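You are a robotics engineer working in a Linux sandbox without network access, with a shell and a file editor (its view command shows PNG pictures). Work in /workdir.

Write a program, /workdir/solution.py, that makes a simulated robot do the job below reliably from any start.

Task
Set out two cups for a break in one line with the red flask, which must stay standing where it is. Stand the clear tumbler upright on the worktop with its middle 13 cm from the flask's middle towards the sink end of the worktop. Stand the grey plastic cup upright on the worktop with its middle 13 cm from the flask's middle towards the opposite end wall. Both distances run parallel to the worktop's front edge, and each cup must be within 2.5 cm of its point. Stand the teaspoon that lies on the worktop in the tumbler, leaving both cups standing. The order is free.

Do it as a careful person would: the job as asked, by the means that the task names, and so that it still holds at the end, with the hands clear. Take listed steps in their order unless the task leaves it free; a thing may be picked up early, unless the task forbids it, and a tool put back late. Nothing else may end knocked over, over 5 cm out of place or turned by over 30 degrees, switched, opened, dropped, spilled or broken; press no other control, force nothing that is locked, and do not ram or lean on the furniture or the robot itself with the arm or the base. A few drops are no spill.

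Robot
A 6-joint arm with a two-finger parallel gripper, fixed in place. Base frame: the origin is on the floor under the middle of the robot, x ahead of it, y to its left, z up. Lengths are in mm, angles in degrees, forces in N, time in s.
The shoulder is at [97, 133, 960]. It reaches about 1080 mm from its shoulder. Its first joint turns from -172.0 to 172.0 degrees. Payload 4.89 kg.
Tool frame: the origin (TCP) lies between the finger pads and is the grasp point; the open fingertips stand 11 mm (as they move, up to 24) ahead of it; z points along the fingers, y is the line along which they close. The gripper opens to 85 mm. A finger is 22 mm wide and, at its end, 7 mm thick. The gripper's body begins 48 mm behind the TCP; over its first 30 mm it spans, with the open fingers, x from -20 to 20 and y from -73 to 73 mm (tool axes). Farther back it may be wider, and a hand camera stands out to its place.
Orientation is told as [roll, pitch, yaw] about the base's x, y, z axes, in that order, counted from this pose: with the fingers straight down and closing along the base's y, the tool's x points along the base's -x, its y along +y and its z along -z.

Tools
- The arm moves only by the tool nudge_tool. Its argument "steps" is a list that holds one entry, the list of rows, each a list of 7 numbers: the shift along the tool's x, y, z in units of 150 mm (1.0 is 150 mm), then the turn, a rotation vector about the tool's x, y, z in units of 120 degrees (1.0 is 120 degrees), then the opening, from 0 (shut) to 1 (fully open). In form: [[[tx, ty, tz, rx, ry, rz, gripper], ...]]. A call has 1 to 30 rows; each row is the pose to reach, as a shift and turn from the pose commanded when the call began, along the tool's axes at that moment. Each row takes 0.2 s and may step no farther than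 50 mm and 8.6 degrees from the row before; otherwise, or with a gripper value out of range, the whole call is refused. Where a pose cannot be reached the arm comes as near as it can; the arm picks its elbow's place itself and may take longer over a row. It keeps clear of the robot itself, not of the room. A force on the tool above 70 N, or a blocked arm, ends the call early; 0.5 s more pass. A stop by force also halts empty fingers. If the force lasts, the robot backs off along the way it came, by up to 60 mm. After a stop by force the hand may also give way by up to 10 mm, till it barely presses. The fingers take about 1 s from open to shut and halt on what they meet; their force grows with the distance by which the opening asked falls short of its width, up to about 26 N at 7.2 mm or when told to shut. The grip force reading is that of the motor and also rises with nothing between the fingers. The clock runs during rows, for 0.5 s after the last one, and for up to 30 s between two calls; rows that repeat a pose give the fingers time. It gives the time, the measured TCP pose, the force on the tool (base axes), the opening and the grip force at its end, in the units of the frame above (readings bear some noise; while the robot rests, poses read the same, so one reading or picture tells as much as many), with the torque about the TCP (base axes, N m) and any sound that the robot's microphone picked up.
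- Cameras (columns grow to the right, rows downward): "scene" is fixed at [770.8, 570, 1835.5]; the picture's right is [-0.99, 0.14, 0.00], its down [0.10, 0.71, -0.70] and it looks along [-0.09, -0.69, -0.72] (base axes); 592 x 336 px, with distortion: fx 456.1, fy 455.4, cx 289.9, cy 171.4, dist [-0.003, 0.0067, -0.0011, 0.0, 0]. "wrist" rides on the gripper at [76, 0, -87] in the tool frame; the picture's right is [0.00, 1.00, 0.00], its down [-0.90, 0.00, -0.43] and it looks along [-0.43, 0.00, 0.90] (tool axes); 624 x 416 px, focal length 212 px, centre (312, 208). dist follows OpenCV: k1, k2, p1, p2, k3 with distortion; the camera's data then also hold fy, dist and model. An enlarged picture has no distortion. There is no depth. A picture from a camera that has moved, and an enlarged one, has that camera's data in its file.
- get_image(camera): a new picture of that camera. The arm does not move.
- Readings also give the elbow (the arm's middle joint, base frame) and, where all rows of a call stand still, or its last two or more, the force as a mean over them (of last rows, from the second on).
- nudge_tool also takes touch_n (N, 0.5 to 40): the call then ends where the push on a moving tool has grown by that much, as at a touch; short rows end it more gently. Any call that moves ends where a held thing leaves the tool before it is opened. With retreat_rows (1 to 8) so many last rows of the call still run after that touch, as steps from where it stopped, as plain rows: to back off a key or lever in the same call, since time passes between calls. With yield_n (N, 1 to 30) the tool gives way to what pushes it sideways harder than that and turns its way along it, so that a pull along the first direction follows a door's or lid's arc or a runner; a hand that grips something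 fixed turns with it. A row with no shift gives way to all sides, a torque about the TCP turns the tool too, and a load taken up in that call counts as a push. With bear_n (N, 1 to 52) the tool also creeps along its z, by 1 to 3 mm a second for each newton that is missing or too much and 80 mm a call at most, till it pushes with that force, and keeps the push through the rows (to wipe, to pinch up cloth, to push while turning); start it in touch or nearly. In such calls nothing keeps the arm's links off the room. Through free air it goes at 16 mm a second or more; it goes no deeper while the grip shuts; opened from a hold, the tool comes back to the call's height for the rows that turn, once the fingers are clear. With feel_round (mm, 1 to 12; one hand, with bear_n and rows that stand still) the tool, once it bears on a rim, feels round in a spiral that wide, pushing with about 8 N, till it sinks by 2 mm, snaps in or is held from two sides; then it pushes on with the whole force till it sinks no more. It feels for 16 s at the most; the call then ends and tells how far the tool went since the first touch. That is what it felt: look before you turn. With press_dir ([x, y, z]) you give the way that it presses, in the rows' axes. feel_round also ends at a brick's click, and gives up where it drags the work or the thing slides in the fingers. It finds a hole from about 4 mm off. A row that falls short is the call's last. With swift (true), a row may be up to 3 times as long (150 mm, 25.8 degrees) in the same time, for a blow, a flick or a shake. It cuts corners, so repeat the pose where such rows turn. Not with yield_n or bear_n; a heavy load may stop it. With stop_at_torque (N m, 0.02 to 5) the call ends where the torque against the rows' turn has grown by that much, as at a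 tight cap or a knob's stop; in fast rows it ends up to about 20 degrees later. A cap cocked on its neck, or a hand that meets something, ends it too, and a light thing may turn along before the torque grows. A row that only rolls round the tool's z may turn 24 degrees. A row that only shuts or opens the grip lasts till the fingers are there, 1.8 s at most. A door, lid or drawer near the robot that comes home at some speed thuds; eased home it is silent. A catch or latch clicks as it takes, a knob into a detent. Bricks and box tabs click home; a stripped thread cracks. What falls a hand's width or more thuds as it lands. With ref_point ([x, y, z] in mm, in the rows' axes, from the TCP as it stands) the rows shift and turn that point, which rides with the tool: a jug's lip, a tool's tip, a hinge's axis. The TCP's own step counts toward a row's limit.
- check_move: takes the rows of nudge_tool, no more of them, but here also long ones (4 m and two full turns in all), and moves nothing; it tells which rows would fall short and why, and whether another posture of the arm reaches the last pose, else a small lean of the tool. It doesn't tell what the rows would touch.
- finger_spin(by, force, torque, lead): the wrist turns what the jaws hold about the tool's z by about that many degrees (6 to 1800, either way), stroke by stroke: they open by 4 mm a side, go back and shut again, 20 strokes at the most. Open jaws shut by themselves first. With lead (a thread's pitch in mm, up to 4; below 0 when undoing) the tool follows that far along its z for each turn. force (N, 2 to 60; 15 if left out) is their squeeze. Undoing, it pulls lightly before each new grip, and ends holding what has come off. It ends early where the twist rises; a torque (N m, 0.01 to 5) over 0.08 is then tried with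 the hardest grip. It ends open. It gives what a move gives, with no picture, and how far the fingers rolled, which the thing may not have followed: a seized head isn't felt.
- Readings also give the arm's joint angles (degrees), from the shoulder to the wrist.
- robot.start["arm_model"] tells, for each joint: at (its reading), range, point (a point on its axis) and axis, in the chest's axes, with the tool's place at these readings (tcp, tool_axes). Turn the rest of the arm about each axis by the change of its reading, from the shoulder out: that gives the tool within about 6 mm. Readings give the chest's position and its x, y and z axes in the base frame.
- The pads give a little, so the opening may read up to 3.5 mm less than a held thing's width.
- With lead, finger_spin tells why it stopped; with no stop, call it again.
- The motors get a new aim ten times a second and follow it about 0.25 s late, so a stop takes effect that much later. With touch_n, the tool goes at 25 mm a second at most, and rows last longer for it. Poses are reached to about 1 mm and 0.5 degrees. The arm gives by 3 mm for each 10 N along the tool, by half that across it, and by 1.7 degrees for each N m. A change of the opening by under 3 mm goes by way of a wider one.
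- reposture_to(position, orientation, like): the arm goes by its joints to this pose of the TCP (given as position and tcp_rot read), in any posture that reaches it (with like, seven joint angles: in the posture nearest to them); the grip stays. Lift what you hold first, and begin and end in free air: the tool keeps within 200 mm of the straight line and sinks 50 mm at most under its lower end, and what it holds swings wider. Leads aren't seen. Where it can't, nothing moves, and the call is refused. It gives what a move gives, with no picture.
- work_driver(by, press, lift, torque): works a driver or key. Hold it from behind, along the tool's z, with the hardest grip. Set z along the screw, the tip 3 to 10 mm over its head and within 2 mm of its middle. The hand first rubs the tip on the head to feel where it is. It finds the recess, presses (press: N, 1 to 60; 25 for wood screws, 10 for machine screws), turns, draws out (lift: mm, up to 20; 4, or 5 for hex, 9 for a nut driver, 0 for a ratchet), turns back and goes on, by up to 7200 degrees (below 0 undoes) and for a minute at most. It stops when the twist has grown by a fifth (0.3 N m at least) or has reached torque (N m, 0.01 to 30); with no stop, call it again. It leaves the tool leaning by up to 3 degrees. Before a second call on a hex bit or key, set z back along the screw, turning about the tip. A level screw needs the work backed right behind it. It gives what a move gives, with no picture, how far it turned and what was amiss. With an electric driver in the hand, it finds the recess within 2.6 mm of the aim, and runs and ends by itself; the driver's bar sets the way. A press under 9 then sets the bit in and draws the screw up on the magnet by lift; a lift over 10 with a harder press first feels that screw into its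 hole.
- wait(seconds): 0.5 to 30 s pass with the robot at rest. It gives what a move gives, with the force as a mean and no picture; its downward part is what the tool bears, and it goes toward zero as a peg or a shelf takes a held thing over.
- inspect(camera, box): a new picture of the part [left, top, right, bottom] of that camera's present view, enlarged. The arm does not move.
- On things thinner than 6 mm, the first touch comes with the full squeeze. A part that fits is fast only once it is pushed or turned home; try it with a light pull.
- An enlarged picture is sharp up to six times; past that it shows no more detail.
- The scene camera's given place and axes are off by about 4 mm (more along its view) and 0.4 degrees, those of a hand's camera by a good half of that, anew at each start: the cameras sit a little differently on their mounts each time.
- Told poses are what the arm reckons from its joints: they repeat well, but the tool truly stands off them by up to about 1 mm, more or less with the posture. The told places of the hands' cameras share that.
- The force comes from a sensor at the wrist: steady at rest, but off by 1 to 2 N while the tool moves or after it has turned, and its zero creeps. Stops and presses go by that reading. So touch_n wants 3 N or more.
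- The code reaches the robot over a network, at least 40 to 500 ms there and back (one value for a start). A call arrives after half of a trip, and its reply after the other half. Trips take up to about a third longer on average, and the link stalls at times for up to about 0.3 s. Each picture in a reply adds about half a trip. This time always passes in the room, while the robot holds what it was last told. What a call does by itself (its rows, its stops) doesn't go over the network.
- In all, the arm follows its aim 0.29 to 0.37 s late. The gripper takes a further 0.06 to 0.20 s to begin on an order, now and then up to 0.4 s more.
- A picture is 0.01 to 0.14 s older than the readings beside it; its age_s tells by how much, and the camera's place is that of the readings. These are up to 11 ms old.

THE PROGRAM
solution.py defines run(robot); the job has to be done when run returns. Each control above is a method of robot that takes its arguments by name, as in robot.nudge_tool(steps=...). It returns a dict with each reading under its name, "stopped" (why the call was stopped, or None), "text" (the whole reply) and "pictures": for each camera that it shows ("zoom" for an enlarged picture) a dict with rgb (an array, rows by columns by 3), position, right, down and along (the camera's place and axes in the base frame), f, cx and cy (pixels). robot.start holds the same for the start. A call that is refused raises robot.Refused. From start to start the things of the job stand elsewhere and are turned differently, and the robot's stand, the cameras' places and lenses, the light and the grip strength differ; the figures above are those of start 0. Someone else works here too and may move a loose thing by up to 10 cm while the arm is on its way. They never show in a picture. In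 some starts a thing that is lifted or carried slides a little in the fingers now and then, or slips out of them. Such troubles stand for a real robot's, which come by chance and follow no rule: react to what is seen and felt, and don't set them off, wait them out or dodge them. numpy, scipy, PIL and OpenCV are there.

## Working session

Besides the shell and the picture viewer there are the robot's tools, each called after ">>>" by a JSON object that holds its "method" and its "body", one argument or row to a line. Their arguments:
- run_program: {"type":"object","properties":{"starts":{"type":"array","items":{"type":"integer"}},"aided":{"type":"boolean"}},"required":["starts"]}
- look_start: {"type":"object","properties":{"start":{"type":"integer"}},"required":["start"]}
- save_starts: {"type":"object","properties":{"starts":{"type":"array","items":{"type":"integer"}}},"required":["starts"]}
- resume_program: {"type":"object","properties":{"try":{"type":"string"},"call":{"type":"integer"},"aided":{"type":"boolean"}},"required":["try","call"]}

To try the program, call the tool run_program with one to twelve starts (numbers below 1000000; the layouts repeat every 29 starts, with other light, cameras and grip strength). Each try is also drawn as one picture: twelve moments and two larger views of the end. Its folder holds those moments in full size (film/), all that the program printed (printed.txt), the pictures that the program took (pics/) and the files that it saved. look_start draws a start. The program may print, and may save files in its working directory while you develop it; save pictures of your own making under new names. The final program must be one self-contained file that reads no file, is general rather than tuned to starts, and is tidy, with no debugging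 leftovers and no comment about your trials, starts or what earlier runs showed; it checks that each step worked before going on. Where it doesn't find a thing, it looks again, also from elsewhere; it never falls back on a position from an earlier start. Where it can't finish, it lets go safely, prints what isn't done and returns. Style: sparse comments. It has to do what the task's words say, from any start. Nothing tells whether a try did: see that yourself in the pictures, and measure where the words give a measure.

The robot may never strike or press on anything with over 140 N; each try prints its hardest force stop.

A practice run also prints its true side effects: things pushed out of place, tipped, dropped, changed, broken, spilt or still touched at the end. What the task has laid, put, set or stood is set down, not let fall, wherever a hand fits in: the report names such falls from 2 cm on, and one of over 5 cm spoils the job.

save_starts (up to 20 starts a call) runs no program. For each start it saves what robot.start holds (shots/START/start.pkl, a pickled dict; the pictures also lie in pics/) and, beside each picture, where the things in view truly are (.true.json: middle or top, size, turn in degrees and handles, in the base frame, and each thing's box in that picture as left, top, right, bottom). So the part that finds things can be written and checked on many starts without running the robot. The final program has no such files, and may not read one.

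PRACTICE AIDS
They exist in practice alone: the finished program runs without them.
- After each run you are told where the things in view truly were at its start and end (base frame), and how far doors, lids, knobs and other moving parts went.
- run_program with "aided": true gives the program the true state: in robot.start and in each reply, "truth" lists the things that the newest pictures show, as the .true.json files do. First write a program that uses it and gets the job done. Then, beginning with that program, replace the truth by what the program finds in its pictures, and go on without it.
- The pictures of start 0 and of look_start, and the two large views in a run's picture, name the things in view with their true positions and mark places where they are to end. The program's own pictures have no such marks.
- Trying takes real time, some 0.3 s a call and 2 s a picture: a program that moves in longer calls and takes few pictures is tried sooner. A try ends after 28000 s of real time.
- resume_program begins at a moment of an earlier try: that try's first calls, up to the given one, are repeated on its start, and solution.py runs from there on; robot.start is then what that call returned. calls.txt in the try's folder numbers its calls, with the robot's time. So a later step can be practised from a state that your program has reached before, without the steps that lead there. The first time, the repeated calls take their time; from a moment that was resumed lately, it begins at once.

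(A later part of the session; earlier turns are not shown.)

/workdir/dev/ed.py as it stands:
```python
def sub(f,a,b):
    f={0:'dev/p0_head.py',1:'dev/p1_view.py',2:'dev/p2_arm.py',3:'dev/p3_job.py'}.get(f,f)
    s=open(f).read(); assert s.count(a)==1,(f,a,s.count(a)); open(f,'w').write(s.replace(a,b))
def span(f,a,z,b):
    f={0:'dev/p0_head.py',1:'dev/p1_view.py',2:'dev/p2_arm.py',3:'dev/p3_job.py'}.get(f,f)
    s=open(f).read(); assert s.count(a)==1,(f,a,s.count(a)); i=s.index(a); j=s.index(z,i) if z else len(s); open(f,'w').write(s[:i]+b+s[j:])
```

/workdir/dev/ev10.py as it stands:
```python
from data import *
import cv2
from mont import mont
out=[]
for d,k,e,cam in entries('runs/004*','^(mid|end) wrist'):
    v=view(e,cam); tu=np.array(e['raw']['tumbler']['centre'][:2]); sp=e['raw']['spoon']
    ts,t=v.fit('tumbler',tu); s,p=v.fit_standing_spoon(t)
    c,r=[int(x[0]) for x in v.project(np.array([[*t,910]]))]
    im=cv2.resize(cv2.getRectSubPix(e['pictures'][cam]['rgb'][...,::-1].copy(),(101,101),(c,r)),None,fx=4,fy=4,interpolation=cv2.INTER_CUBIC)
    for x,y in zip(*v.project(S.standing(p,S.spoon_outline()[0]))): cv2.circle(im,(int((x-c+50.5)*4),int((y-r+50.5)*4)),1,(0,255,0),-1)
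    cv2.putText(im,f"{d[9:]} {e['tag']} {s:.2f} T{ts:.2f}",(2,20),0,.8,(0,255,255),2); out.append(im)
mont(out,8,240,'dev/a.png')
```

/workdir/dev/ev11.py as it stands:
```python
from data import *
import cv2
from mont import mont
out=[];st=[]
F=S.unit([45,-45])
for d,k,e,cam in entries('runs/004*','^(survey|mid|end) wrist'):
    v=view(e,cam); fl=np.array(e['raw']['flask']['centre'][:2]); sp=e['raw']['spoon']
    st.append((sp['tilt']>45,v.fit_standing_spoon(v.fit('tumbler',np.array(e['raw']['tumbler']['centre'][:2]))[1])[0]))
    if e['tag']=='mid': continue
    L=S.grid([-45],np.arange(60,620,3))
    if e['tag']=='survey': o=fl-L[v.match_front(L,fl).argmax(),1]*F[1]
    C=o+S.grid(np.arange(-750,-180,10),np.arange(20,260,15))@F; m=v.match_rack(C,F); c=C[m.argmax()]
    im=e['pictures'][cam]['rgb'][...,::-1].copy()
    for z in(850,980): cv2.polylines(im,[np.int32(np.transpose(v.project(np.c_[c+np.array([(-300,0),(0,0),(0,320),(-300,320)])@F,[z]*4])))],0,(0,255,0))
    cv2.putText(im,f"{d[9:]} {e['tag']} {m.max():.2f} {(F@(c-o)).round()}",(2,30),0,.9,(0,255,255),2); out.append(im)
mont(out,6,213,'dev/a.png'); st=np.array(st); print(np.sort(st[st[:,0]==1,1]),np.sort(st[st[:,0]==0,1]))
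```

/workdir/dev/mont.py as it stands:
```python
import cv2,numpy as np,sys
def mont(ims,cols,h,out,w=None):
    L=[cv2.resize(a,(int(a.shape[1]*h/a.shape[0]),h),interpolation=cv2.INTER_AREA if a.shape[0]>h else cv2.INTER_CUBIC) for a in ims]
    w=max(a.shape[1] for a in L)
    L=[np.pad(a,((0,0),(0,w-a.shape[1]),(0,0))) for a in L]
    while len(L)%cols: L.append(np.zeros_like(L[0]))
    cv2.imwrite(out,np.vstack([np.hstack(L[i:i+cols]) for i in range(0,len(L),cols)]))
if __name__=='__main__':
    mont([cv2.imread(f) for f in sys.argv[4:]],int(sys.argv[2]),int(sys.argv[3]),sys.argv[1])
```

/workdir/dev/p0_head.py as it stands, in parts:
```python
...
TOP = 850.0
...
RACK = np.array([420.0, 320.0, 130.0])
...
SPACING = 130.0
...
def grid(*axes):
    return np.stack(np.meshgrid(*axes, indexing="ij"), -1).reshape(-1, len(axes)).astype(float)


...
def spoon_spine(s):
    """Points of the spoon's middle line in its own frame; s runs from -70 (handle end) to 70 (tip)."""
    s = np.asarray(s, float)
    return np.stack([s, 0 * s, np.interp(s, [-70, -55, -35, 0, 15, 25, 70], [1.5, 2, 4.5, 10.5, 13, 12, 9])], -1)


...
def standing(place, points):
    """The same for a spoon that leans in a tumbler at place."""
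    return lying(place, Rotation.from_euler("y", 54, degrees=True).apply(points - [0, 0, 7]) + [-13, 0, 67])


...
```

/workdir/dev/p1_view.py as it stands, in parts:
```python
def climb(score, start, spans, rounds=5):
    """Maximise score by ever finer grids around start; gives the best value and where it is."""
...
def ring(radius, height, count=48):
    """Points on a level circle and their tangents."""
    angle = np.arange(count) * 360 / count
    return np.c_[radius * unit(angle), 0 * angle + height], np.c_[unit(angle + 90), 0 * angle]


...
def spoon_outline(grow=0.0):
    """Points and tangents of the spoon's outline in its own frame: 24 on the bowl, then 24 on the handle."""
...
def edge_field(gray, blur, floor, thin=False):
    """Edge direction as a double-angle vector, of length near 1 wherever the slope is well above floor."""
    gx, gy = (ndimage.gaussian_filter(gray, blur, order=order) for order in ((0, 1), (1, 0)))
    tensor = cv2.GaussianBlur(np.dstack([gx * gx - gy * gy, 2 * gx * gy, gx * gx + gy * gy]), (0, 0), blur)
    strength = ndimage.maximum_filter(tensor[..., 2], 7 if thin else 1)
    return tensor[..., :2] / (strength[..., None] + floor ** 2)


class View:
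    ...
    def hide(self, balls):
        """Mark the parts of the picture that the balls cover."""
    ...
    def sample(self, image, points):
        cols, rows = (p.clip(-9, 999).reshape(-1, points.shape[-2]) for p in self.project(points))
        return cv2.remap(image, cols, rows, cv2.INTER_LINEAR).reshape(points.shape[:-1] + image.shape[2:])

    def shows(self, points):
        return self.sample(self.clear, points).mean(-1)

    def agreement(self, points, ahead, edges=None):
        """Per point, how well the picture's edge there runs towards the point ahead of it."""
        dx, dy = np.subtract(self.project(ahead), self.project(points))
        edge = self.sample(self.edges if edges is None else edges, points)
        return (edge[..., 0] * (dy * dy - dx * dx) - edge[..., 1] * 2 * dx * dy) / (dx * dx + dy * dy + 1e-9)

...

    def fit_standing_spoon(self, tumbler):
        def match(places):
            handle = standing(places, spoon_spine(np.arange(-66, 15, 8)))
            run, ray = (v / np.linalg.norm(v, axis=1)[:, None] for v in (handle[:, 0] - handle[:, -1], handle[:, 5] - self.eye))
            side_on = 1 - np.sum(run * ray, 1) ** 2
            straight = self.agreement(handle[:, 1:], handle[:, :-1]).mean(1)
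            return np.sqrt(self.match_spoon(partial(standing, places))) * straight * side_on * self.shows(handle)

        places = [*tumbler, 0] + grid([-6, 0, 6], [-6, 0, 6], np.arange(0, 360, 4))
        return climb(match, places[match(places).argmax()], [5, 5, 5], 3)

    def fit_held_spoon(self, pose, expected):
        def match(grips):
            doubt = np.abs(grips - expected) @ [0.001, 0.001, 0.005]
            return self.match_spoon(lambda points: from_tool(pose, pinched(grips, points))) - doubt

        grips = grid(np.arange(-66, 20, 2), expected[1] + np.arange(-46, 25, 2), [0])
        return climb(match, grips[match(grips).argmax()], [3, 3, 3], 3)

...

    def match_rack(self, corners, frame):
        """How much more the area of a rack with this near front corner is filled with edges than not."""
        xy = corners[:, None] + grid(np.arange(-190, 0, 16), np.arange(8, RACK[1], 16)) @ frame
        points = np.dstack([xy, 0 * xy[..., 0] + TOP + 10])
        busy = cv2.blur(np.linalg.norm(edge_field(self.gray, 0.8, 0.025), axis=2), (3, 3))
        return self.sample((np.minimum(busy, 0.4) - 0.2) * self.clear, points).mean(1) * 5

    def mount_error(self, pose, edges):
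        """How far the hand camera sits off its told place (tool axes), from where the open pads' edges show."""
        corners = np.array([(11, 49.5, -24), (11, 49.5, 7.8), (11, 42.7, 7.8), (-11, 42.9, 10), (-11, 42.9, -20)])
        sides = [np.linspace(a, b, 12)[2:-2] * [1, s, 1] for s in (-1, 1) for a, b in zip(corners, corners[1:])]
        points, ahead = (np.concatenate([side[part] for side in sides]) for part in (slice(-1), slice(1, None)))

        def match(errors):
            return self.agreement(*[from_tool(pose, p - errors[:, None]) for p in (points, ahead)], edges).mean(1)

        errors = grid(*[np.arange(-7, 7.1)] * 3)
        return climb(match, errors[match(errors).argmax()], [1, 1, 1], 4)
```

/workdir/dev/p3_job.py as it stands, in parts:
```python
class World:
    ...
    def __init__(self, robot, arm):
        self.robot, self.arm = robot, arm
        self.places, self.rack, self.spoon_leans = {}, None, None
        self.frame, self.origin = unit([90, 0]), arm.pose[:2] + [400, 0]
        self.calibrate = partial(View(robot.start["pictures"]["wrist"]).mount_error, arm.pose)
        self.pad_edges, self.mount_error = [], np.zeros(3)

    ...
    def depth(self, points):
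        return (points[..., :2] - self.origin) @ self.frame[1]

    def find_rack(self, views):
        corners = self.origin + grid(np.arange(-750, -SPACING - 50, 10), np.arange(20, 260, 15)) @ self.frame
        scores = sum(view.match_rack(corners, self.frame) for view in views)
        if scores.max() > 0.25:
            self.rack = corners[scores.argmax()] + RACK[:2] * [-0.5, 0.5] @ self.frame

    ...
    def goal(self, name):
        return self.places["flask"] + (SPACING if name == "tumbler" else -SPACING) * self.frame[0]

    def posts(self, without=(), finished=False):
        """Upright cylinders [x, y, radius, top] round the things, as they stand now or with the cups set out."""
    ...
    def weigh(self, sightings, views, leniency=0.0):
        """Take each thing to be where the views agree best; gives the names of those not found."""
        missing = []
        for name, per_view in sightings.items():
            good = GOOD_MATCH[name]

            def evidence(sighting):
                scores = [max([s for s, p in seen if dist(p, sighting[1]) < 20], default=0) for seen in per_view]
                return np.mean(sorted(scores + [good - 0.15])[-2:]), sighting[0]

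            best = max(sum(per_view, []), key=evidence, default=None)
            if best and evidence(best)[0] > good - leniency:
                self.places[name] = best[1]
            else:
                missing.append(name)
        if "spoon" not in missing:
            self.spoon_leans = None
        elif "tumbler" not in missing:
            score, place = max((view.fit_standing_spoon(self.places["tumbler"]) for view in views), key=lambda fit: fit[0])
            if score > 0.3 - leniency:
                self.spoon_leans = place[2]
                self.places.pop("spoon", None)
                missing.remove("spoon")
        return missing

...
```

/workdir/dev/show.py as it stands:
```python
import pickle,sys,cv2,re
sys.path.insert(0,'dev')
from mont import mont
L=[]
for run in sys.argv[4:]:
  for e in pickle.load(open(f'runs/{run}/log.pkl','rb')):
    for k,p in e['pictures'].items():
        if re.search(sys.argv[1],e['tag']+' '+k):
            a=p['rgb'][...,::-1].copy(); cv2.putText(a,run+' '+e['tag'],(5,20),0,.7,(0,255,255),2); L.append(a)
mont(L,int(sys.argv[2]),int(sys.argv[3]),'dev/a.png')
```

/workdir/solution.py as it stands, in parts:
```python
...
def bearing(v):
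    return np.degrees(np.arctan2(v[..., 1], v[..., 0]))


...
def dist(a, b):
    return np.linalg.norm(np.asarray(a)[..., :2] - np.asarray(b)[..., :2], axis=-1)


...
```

View /workdir/dev/a.png

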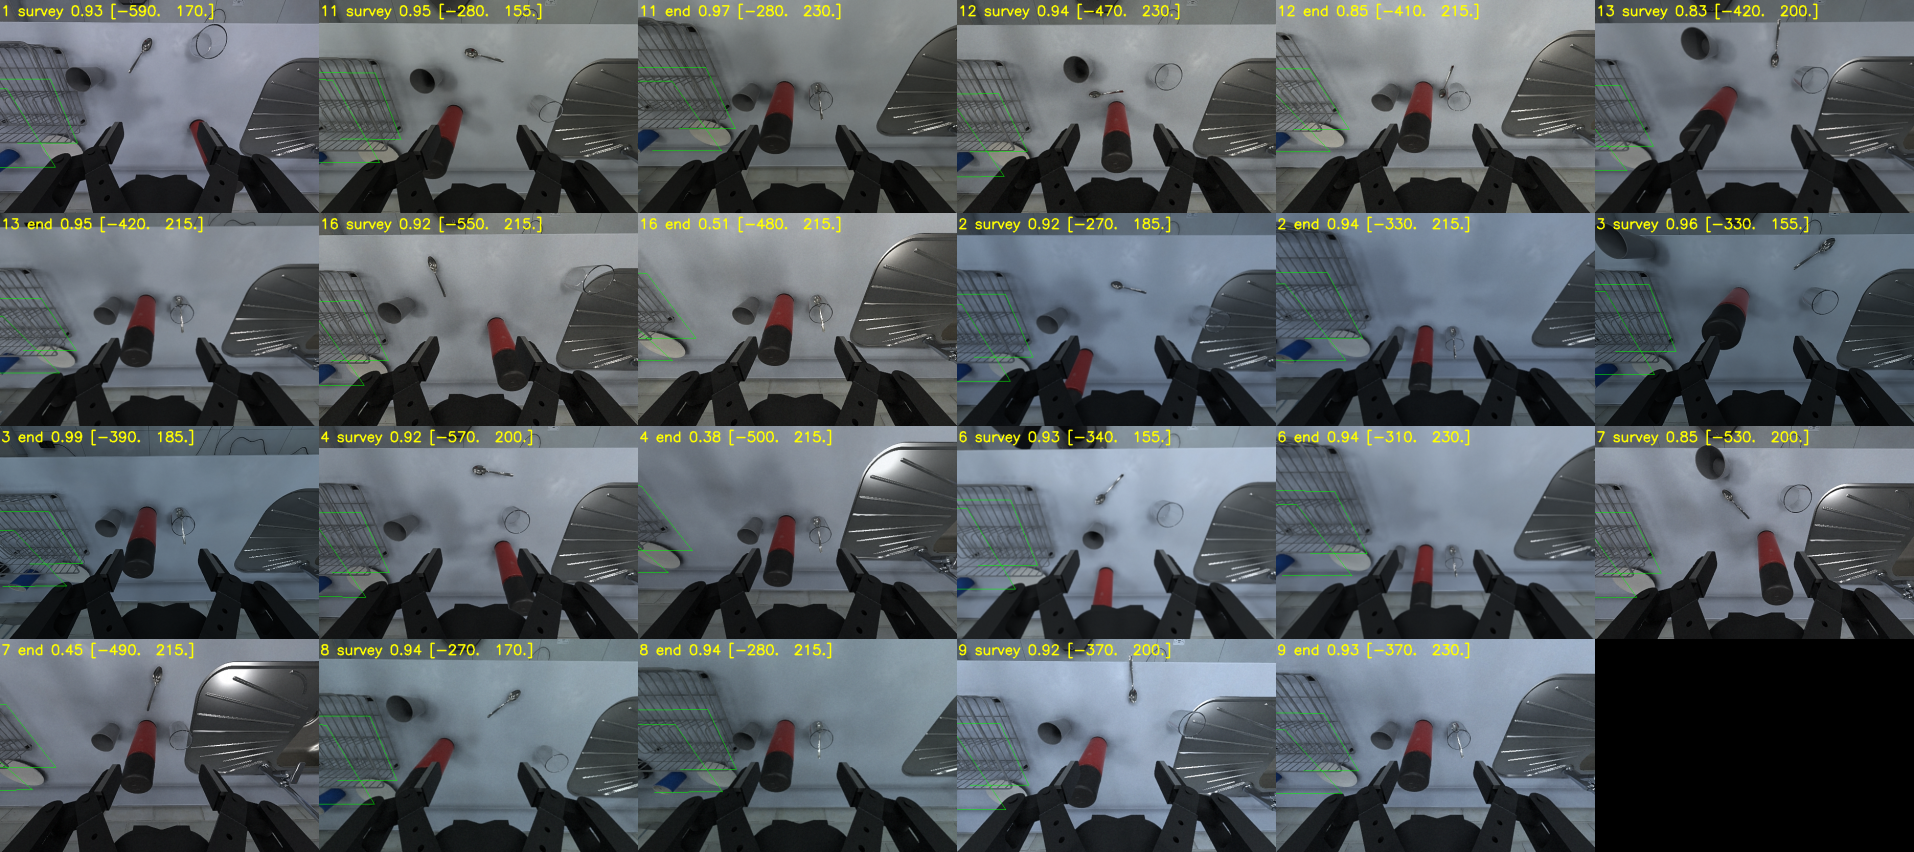

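```bash
cd /workdir; export OMP_NUM_THREADS=1 OPENBLAS_NUM_THREADS=1
PYTHONPATH=dev python - <<'E'
from ed import *
span(1,'    def match_rack','    def mount_error','''    def match_rack(self, corners, frame):
        """Wires within the area of a rack with this near front corner, and bare worktop before and beside it."""
        offsets = grid(np.arange(-186, 80, 12), np.arange(-54, RACK[1] - 40, 12))
        within = (offsets[:, 0] < 0) & (offsets[:, 1] > 0)
        points = np.c_[corners, np.full(len(corners), TOP + 10)][:, None] + np.c_[offsets @ frame, 0 * within]
        busy = cv2.blur(np.linalg.norm(edge_field(self.gray, 0.8, 0.035), axis=2), (3, 3))
        return 6 * (self.sample((np.minimum(busy, 0.32) - 0.16) * self.clear, points) * np.where(within, 1, -1)).mean(1)

''')
sub(1,'side_on = 1 - np.sum(run * ray, 1) ** 2','side_on = np.interp(np.abs(np.sum(run * ray, 1)), [0.75, 0.95], [1, 0])')
sub(3,'''        elif "tumbler" not in missing:''','''        elif "tumbler" not in missing and (leniency or self.spoon_leans is not None):''')
E
python dev/ev11.py
```

```text
[0.21 0.22 0.27 0.32 0.38 0.41 0.42 0.48 0.55] [0.   0.   0.02 0.02 0.02 0.03 0.03 0.04 0.05 0.06 0.07 0.08 0.09 0.09 0.11 0.12 0.12 0.15 0.16 0.18 0.2  0.2  0.21 0.23 0.29 0.3 ]
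```

View /workdir/dev/a.png

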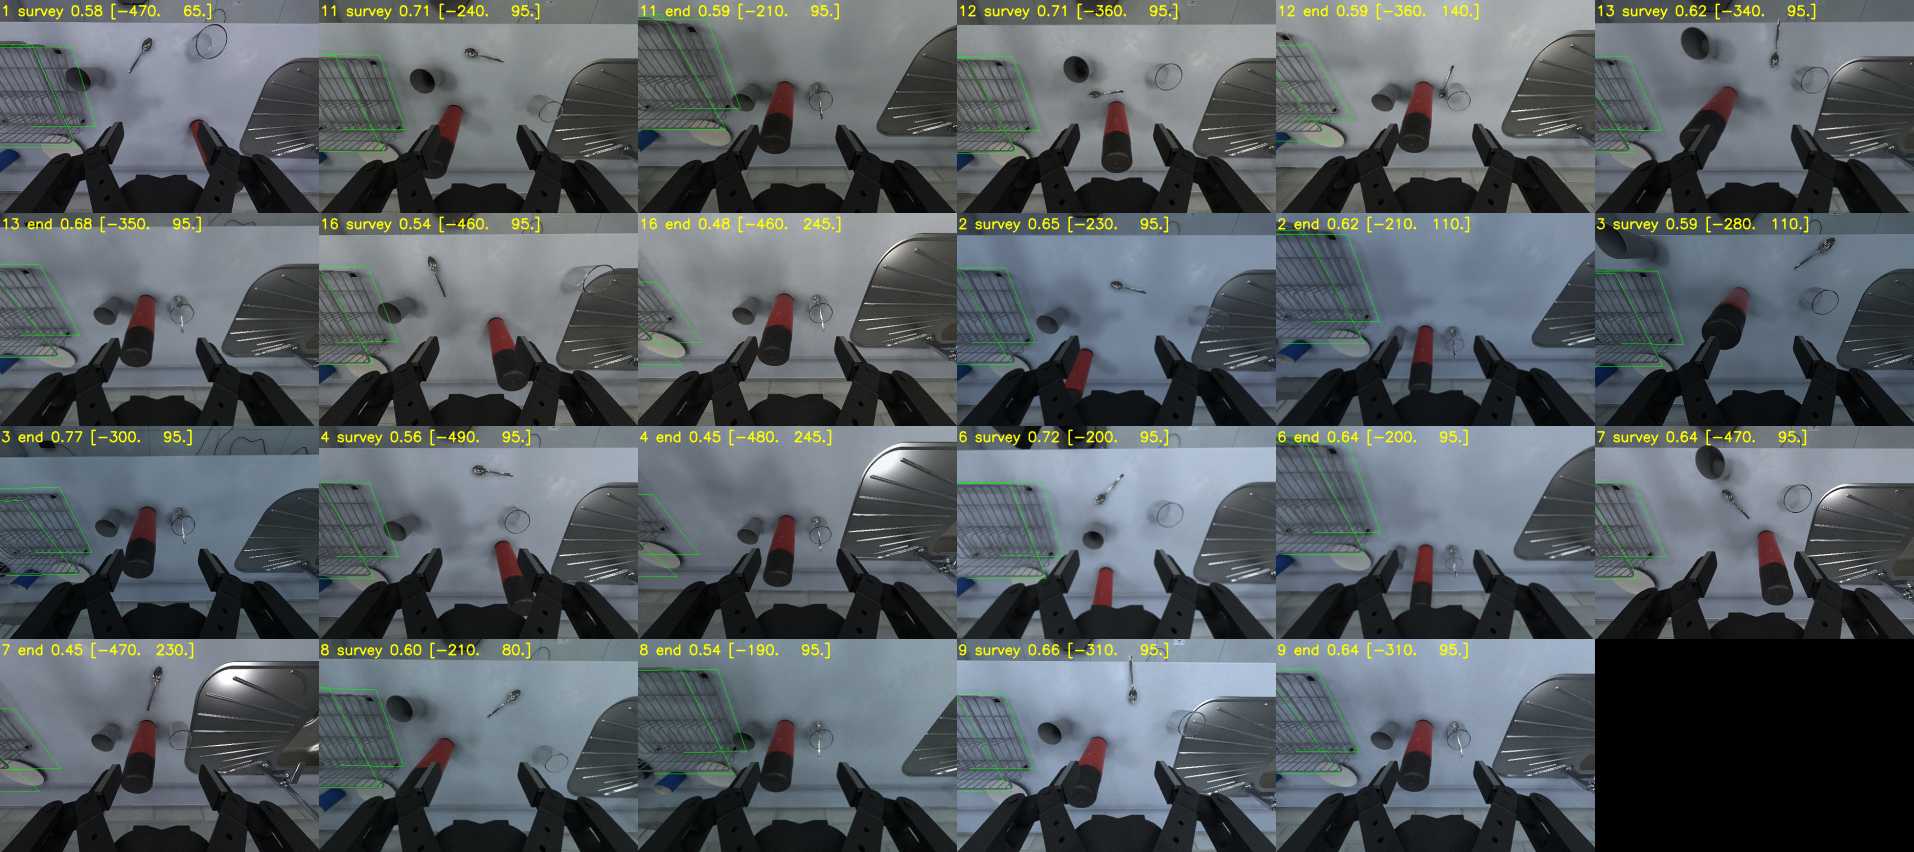

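```bash
cd /workdir; export OMP_NUM_THREADS=1 OPENBLAS_NUM_THREADS=1
PYTHONPATH=dev python - <<'E'
from ed import *
span(1,'    def fit_standing_spoon','    def fit_held_spoon','''    def fit_standing_spoon(self, tumbler):
        """A straight handle that leans on the rim, and a dark bowl on the tumbler's floor."""
        bare = np.median(self.sample(self.gray, ring(60, TOP)[0] + [*tumbler, 0]))

        def match(places):
            handle = standing(places, spoon_spine(np.arange(-66, 15, 6)))
            run, ray = (v / np.linalg.norm(v, axis=1)[:, None] for v in (handle[:, 0] - handle[:, -1], handle[:, 7] - self.eye))
            side_on = np.interp(np.abs(np.sum(run * ray, 1)), [0.6, 0.9], [1, 0])
            straight = np.median(self.agreement(handle[:, 1:], handle[:, :-1]), 1)
            bowl = self.sample(self.gray, standing(places, np.r_[spoon_outline(-4)[0][:24], spoon_outline(-9)[0][:24]]))
            marked = np.interp(np.abs(bowl - bare), [0.1, 0.3], [0, 1]).mean(1)
            return np.sqrt(marked) * straight * side_on * self.shows(handle)

        places = [*tumbler, 0] + grid([-6, 0, 6], [-6, 0, 6], np.arange(0, 360, 4))
        return climb(match, places[match(places).argmax()], [4, 4, 4], 3)

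''')
sub(3,'''        corners = self.origin + grid(np.arange(-750, -SPACING - 50, 10), np.arange(20, 260, 15)) @ self.frame
        scores = sum(view.match_rack(corners, self.frame) for view in views)
''','''        things = [[x, y, z, radius + 14] for x, y, radius, top in self.posts() for z in np.arange(TOP + 10, top, 25)]
        for view in views:
            view.hide(np.reshape(things, (-1, 4)))
        self.overviews = (self.overviews + views)[-10:]
        corners = self.origin + grid(np.arange(-750, -SPACING - 40, 10), np.arange(20, 200, 15)) @ self.frame
        scores = sum(view.match_rack(corners, self.frame) for view in self.overviews)
''')
sub(3,'self.pad_edges, self.mount_error = [], np.zeros(3)','self.overviews, self.pad_edges, self.mount_error = [], [], np.zeros(3)')
E
python dev/ev11.py; python dev/ev10.py
```

```text
[0.75 0.76 0.76 0.79 0.81 0.87 0.88 0.88 0.93] [0.04 0.04 0.05 0.05 0.05 0.07 0.1  0.11 0.11 0.14 0.15 0.17 0.18 0.21 0.21 0.22 0.29 0.29 0.3  0.32 0.33 0.34 0.36 0.41 0.44 0.7 ]
```

View /workdir/dev/a.png

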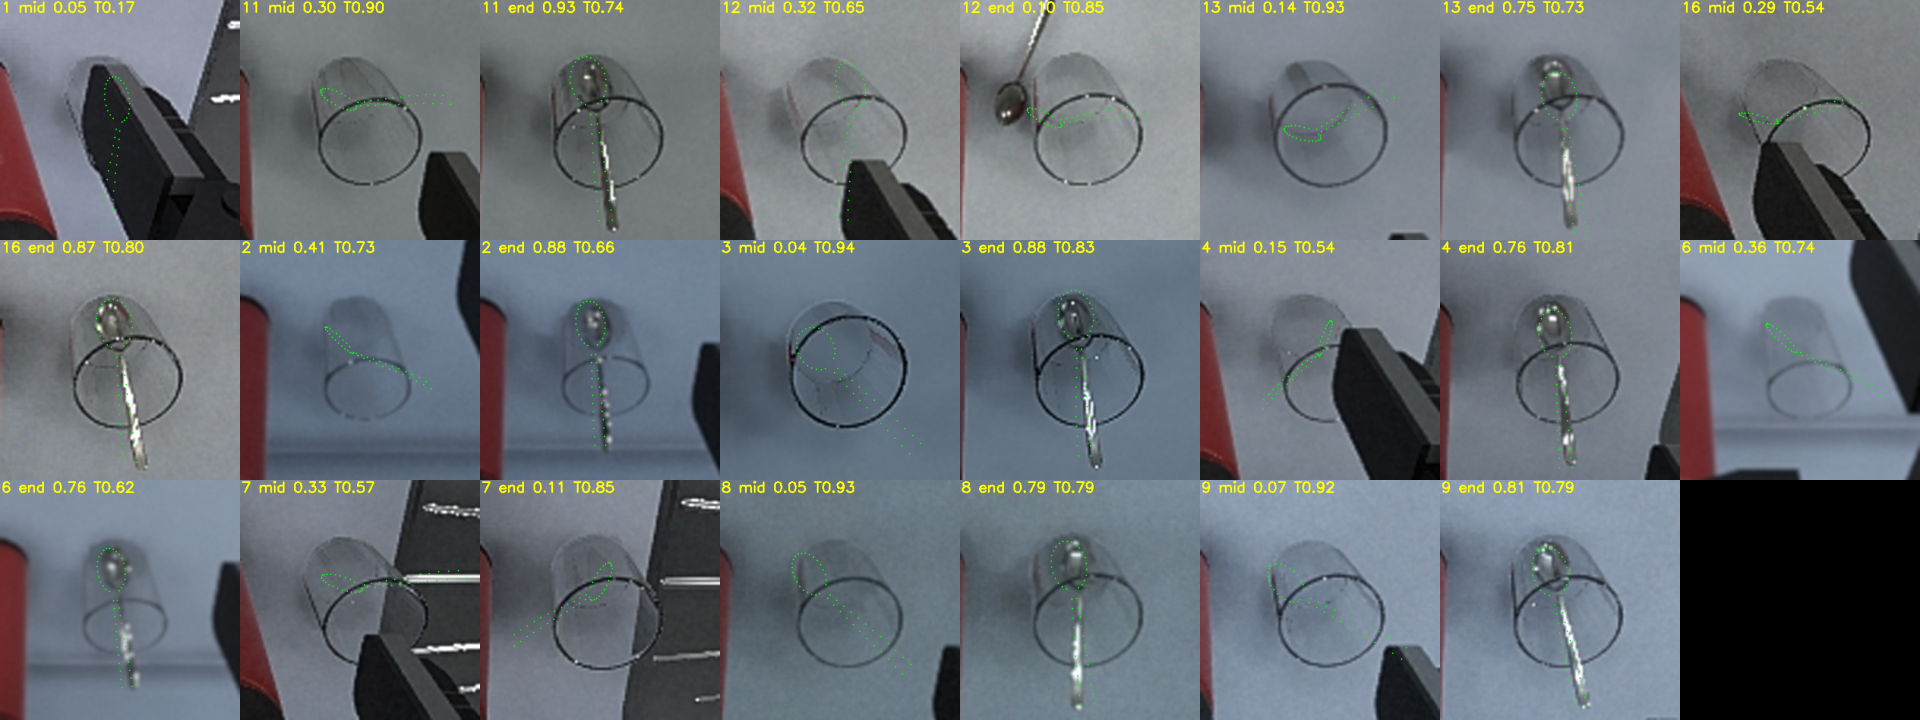

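```bash
cd /workdir; export OMP_NUM_THREADS=1 OPENBLAS_NUM_THREADS=1
PYTHONPATH=dev python - <<'E'
from ed import *
sub(3,'if score > 0.3 - leniency:','if score > 0.6 - leniency:')
E
cat > dev/logger.py <<'E'
import pickle,io,contextlib,traceback,sys,time
np.set_printoptions(precision=1,suppress=True,linewidth=250)
_N={'tumbler':'tumbler','plastic cup':'cup','vacuum flask':'flask','teaspoon':'spoon'}
class _L: log=[]; raw={}; job=None; notes=[]
def _who():
    f=sys._getframe(2); o=[]
    while f:
        if isinstance(f.f_locals.get('self'),Job): o.append(f.f_code.co_name)
        f=f.f_back
    return '<'.join(o[:-1])
def _take(r,tag):
    for t in r.get('truth',[]):
        if t['name'] in _N: _L.raw[_N[t['name']]]=t
    j=_L.job
    _L.log.append(dict(tag=tag,pictures=r['pictures'],truth=r.get('truth',[]),raw=dict(_L.raw),pose=j and j.arm.pose,width=j.arm.width if j else 85,places=j and dict(j.world.places),mount=j and j.world.mount_error,frame=j and (j.world.frame,j.world.origin)))
    print('LOOK',len(_L.log)-1,tag,{_N[t['name']]:[int(x) for x in t['centre']+[t['yaw'],t['tilt']]] for t in r.get('truth',[]) if t['name'] in _N})
class _Spy:
    def __init__(s,r): s.r=r; s.start=r.start; s.Refused=r.Refused; s.n=0; _take(r.start,'start')
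    def __getattr__(s,k):
        def f(**a):
            r=getattr(s.r,k)(**a); s.n+=1
            if k=='nudge_tool':
                print('   ',s.n,_who(),r['clock'],len(a['steps'][0]),a.get('touch_n') or '',r['position'],r['tcp_rot'],'F',r['ft_force'],'w',r['width'],r['gripper_force'],(r['stopped'] or '')[:60],r.get('heard') or '',r['moment'] if r['stopped'] else '')
                if r.get('heard'): _L.notes.append('HEARD:'+str(r['heard']))
                if r['stopped'] and _who()=='move_cup': _L.notes.append('RIM')
            else: _take(r,_who())
            return r
        return f
def _wrap(cls,name,after):
    g=getattr(cls,name)
    def f(self,*a,**k):
        r=g(self,*a,**k); after(self,a,r); return r
    setattr(cls,name,f)
def _err(w): return {n:(p.round().astype(int).tolist(),round(float(dist(p,_L.raw[n]['centre'])),1) if n in _L.raw else '') for n,p in w.places.items()}
def _step(s,a,r):
    n=r and (r.func.__name__[:4]+':'+r.args[0]+('' if dist(r.args[1],s.world.goal(r.args[0]))<1 else '(park)') if isinstance(r,partial) else r.__name__)
    print('STEP',n,_err(s.world),'rack',s.world.rack is not None and s.world.frame@(s.world.rack-s.world.origin)+[210,-160],bearing(s.world.frame[0]),s.world.depth(s.world.places['flask']) if 'flask' in s.world.places else ''); _L.notes.append(str(n))
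_wrap(Job,'__init__',lambda s,a,r:setattr(_L,'job',s))
_wrap(Job,'next_step',_step)
_wrap(Job,'survey',lambda s,a,r:_L.notes.append(f'[{len(r)}]'))
_wrap(World,'weigh',lambda s,a,r:print('WEIGH',r,{n:[round(float(x[0]),2) for x in v[-1][:3]] for n,v in a[0].items()}))
_wrap(World,'glance',lambda s,a,r:print('GLANCE',a[0],_err(s)))
_wrap(View,'fit_held_spoon',lambda s,a,r:print('HELD',a[1],round(float(r[0]),2),r[1]))
_wrap(View,'fit_standing_spoon',lambda s,a,r:print('STANDING',round(float(r[0]),2),r[1]))
_wrap(Job,'approach',lambda s,a,r:print('APPROACHED',r))
_run=run
def run(robot):
    _L.log=[]; _L.raw={}; _L.job=None; _L.notes=[]
    f=io.StringIO(); t=time.process_time()
    with contextlib.redirect_stdout(f):
        try: _run(_Spy(robot))
        except Exception: print('CRASH',traceback.format_exc().replace('\n',' | ')[-400:])
    open('trace.txt','w').write(f.getvalue()); pickle.dump(_L.log,open('log.pkl','wb'))
    print(' '.join(_L.notes),f'cpu {time.process_time()-t:.0f}')
    for l in f.getvalue().split('\n'):
        if l.startswith(('Setback','Stopping','Not done','CRASH')): print(l[:420])
E
cat > dev/build.sh <<'E'
cd /workdir
python - "$@" <<'P'
import sys
parts=[open(f'dev/{f}.py').read().strip('\n') for f in ['p0_head','p1_view','p2_arm','p3_job']+sys.argv[1:]]
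open('solution.py','w').write('\n\n\n'.join(parts)+'\n')
P
python -c "import solution"; wc -l solution.py
E
bash dev/build.sh logger; df -h /workdir | tail -1; nproc
```

```text
1120 solution.py
/dev/vda        252G  1.9G   80G   3% /
1
```

>>> {"method": "run_program", "body": {
  "starts": [0,7,12],
  "aided": true
}}

```text
start 0: the program ran to its end; ended at 149 s after 63 calls; force stops 0; side effects: none; picture: runs/006_start0/film.png
truly, at the start (base frame, mm): tumbler middle [871.0, -48.0, 896.0], turned -137.0 degrees; right worktop top [472.0, -713.0, 850.0], turned -135.0 degrees; plastic cup middle [643.0, -313.0, 900.0], turned -8.0 degrees; teaspoon middle [806.0, -230.0, 857.0], turned -6.0 degrees; glass top [871.0, -48.0, 862.0], turned -137.0 degrees; vacuum flask middle [784.0, -418.0, 976.0], turned -135.0 degrees
truly, at the end (base frame, mm): tumbler middle [878.0, -326.0, 896.0], turned -125.0 degrees; right worktop top [472.0, -713.0, 850.0], turned -135.0 degrees; plastic cup middle [694.0, -510.0, 900.0], turned 34.0 degrees; teaspoon middle [887.0, -335.0, 917.0], turned 135.0 degrees; vacuum flask middle [784.0, -418.0, 976.0], turned -135.0 degrees; flask cup middle [784.0, -418.0, 1082.0], turned -135.0 degrees
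[3] move:cup [1] move:tumbler [1] stand_spoon [1] None cpu 21

start 7: the program ran to its end; ended at 294 s after 134 calls; force stops 0; side effects: none; picture: runs/006_start7/film.png
truly, at the start (base frame, mm): tumbler middle [757.0, -127.0, 896.0], turned 127.0 degrees; right worktop top [402.0, -783.0, 850.0], turned -135.0 degrees; plastic cup middle [530.0, -230.0, 900.0], turned 120.0 degrees; teaspoon middle [647.0, -286.0, 857.0], turned 175.0 degrees; glass top [757.0, -127.0, 862.0], turned 127.0 degrees; vacuum flask middle [828.0, -303.0, 976.0], turned -135.0 degrees; flask cup middle [828.0, -303.0, 1082.0], turned -135.0 degrees
truly, at the end (base frame, mm): tumbler middle [924.0, -217.0, 896.0], turned 79.0 degrees; plastic cup middle [739.0, -396.0, 900.0], turned 180.0 degrees; teaspoon middle [932.0, -228.0, 917.0], turned 115.0 degrees; vacuum flask middle [828.0, -303.0, 976.0], turned -135.0 degrees; flask cup middle [828.0, -303.0, 1082.0], turned -135.0 degrees
[2] move:cup [1] move:cup [1] move:tumbler [1] move:tumbler [1] move:tumbler [1] move:tumbler [2] stand_spoon [1] stand_spoon [1] stand_spoon [2] None cpu 47
Setback: the held thing slipped out of the fingers
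Setback: the tumbler has been moved
Setback: the tumbler has been moved
Setback: the tumbler has been moved
Setback: the held thing slipped out of the fingers
Setback: the held thing slipped out of the fingers

start 12: the program ran to its end; ended at 158 s after 69 calls; force stops 0; side effects: none; picture: runs/006_start12/film.png
truly, at the start (base frame, mm): tumbler middle [673.0, -224.0, 896.0], turned -158.0 degrees; plastic cup middle [466.0, -398.0, 900.0], turned -54.0 degrees; teaspoon middle [588.0, -416.0, 857.0], turned -130.0 degrees; vacuum flask middle [668.0, -440.0, 976.0], turned -135.0 degrees; flask cup middle [668.0, -440.0, 1082.0], turned -135.0 degrees
truly, at the end (base frame, mm): tumbler middle [762.0, -350.0, 896.0], turned -133.0 degrees; right worktop top [402.0, -783.0, 850.0], turned -135.0 degrees; plastic cup middle [576.0, -533.0, 900.0], turned -82.0 degrees; teaspoon middle [770.0, -360.0, 917.0], turned 117.0 degrees; vacuum flask middle [668.0, -440.0, 976.0], turned -135.0 degrees; flask cup middle [668.0, -440.0, 1082.0], turned -135.0 degrees
[2] move:cup [1] shift_spoon [1] move:tumbler [2] stand_spoon [1] None cpu 25
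Setback: the spoon is not where it was seen
```

```bash
cd /workdir; grep -v '^WEIGH' runs/006_start7/trace.txt | grep -n -B5 'Setback' | cut -c1-235 | head -60; grep -B3 Setback runs/006_start12/trace.txt | cut -c1-235; python dev/show.py '^(move_cup|see_grip).*wrist' 4 300 006_start7 006_start0
```

```text
16-LOOK 5 move_cup {'tumbler': [757, -127, 896, 127, 0], 'cup': [530, -230, 900, 120, 0], 'spoon': [647, -286, 857, 175, 0], 'flask': [828, -303, 976, -135, 0]}
17-GLANCE cup {'flask': ([828, -305], 1.6), 'tumbler': ([755, -127], 2.3), 'spoon': ([647, -286, 176], 0.7), 'cup': ([529, -231], 1.6)}
18-    12 move_cup 25.5 3  [529.0, -231.2, 935.4] [0.0, 0.0, -40.9] F [-0.7, -0.8, 1.6] w 72.9 34.8   
19-    13 move_cup 27.6 6  [528.8, -231.2, 966.4] [0.0, -0.1, -40.4] F [0.1, -0.5, -1.2] w 72.9 34.8   
20-    14 carry<set_down<move_cup 31.8 24  [587.3, -389.7, 967.5] [0.2, 0.3, -11.1] F [-0.5, -0.3, -1.5] w 59.1 0.0 stopped in row 17: the held thing left the tool; the command  [0.03, -0.06, 0.01]
21:Setback: the held thing slipped out of the fingers
--
56-APPROACHED (array([ 752.3, -126.7,  926.7,  -21.2,   30. ,    0. ]),)
57-    40 move_cup 86.2 4  [746.0, -124.1, 973.1] [0.0, -30.3, -21.2] F [-3.3, -1.3, -0.3] w 85.2 0.0   
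58-    41 move_cup 89.7 13 5 [751.6, -126.9, 926.2] [0.2, -29.8, -21.3] F [0.1, -0.5, 0.4] w 85.2 0.0   
59-LOOK 14 move_cup {'tumbler': [757, -127, 896, 127, 0], 'cup': [739, -396, 900, 180, 0], 'spoon': [647, -286, 857, 175, 0], 'flask': [828, -303, 976, -135, 0]}
60-GLANCE tumbler {'flask': ([829, -305], 2.5), 'tumbler': ([764, -137], 12.4), 'spoon': ([647, -287, 175], 1.1), 'cup': ([738, -398], 2.2)}
61:Setback: the tumbler has been moved
--
72-APPROACHED (array([ 752.5, -126.3,  926.7,  -21.2,   30. ,    0. ]),)
73-    50 move_cup 106.2 4  [745.4, -123.1, 972.7] [-0.2, -30.2, -21.1] F [0.2, -0.2, -0.2] w 85.2 0.1   
74-    51 move_cup 109.7 13 5 [752.4, -127.0, 927.3] [0.4, -30.3, -21.3] F [0.2, 0.5, -1.2] w 85.2 0.1   
75-LOOK 18 move_cup {'tumbler': [757, -127, 896, 127, 0], 'cup': [739, -396, 900, 180, 0], 'spoon': [647, -286, 857, 175, 0], 'flask': [828, -303, 976, -135, 0]}
76-GLANCE tumbler {'flask': ([829, -305], 2.8), 'tumbler': ([764, -137], 11.7), 'spoon': ([645, -288, 175], 2.5), 'cup': ([738, -398], 2.2)}
77:Setback: the tumbler has been moved
--
88-APPROACHED (array([ 752.4, -126.5,  926.7,  -21.2,   30. ,    0. ]),)
89-    60 move_cup 126.1 4  [746.0, -124.0, 972.2] [0.0, -29.7, -21.2] F [-0.2, -0.9, -0.3] w 85.2 0.1   
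90-    61 move_cup 129.5 13 5 [751.8, -127.0, 927.3] [0.2, -30.1, -21.3] F [0.1, -0.2, 0.7] w 85.2 0.0   
91-LOOK 22 move_cup {'tumbler': [757, -127, 896, 127, 0], 'cup': [739, -396, 900, 180, 0], 'spoon': [647, -286, 857, 175, 0], 'flask': [828, -303, 976, -135, 0]}
92-GLANCE tumbler {'flask': ([829, -305], 2.6), 'tumbler': ([766, -137], 13.6), 'spoon': ([646, -287, 176], 1.5), 'cup': ([738, -399], 2.6)}
93:Setback: the tumbler has been moved
--
131-    90 take_spoon<stand_spoon 190.9 10 6 [683.9, -288.7, 884.2] [-5.8, 5.0, -6.3] F [0.5, 0.6, -0.3] w 26.4 0.0   
132-    91 take_spoon<stand_spoon 193.7 15 4 [683.2, -288.3, 876.4] [-6.2, 5.3, -6.3] F [-0.6, 0.4, -0.3] w 26.4 0.2 stopped in row 11: the force on the tool changed by as much   [-0.04, -0.11, 0.03]
133-    92 take_spoon<stand_spoon 195.3 4  [683.9, -288.9, 876.4] [-6.0, 4.6, -6.8] F [-1.0, 0.3, -0.8] w 26.4 0.0   
134-    93 take_spoon<stand_spoon 197.5 3  [683.5, -289.6, 876.7] [-6.0, 4.5, -6.8] F [-0.4, 0.1, 0.1] w 8.1 34.4   
135-    94 take_spoon<stand_spoon 198.8 8  [684.2, -288.2, 884.5] [-6.0, 4.7, -6.8] F [-0.7, -0.5, -0.9] w 0.0 28.0 stopped in row 4: the held thing left the tool; the commande  [0.06, -0.1, -0.01]
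136:Setback: the held thing slipped out of the fingers
--
150-    104 take_spoon<stand_spoon 222.3 10 6 [682.5, -286.7, 883.9] [-6.0, 5.2, -2.9] F [0.0, 0.7, -0.1] w 25.5 0.2   
151-    105 take_spoon<stand_spoon 225.2 15 4 [683.5, -287.1, 876.4] [-5.9, 5.2, -2.9] F [0.8, -0.5, 0.2] w 25.5 0.1 stopped in row 11: the force on the tool changed by as much   [0.1, 0.07, -0.01]
152-    106 take_spoon<stand_spoon 226.9 4  [683.4, -287.1, 876.5] [-6.2, 4.8, -2.9] F [-0.2, -0.1, -1.0] w 25.5 0.1   
153-    107 take_spoon<stand_spoon 228.9 3  [683.9, -286.8, 881.7] [-6.4, 4.6, -2.8] F [0.4, 0.8, 10.1] w 2.4 28.5   
154-    108 take_spoon<stand_spoon 230.5 7  [683.2, -285.4, 893.8] [-6.2, 4.8, -2.9] F [0.1, -0.2, -0.5] w 0.0 27.9 stopped in row 5: the held thing left the tool; the commande  [0.0, 0.04, 0.01]
155:Setback: the held thing slipped out of the fingers
GLANCE spoon {'flask': ([669, -440], 1.3), 'tumbler': ([670, -222], 3.1), 'cup': ([576, -534], 1.2), 'spoon': ([588, -415, 231], 1.2)}
    25 go<approach<f<take_spoon<shift_spoon 57.4 5  [566.2, -409.5, 927.1] [-24.4, -13.7, 57.6] F [4.9, 2.1, -1.3] w 25.5 0.1   
LOOK 9 approach<f<take_spoon<shift_spoon {'tumbler': [673, -224, 896, -158, 0], 'cup': [576, -533, 900, -82, 0], 'spoon': [537, -432, 857, -132, 5], 'flask': [668, -440, 976, -135, 0]}
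Setback: the spoon is not where it was seen
```

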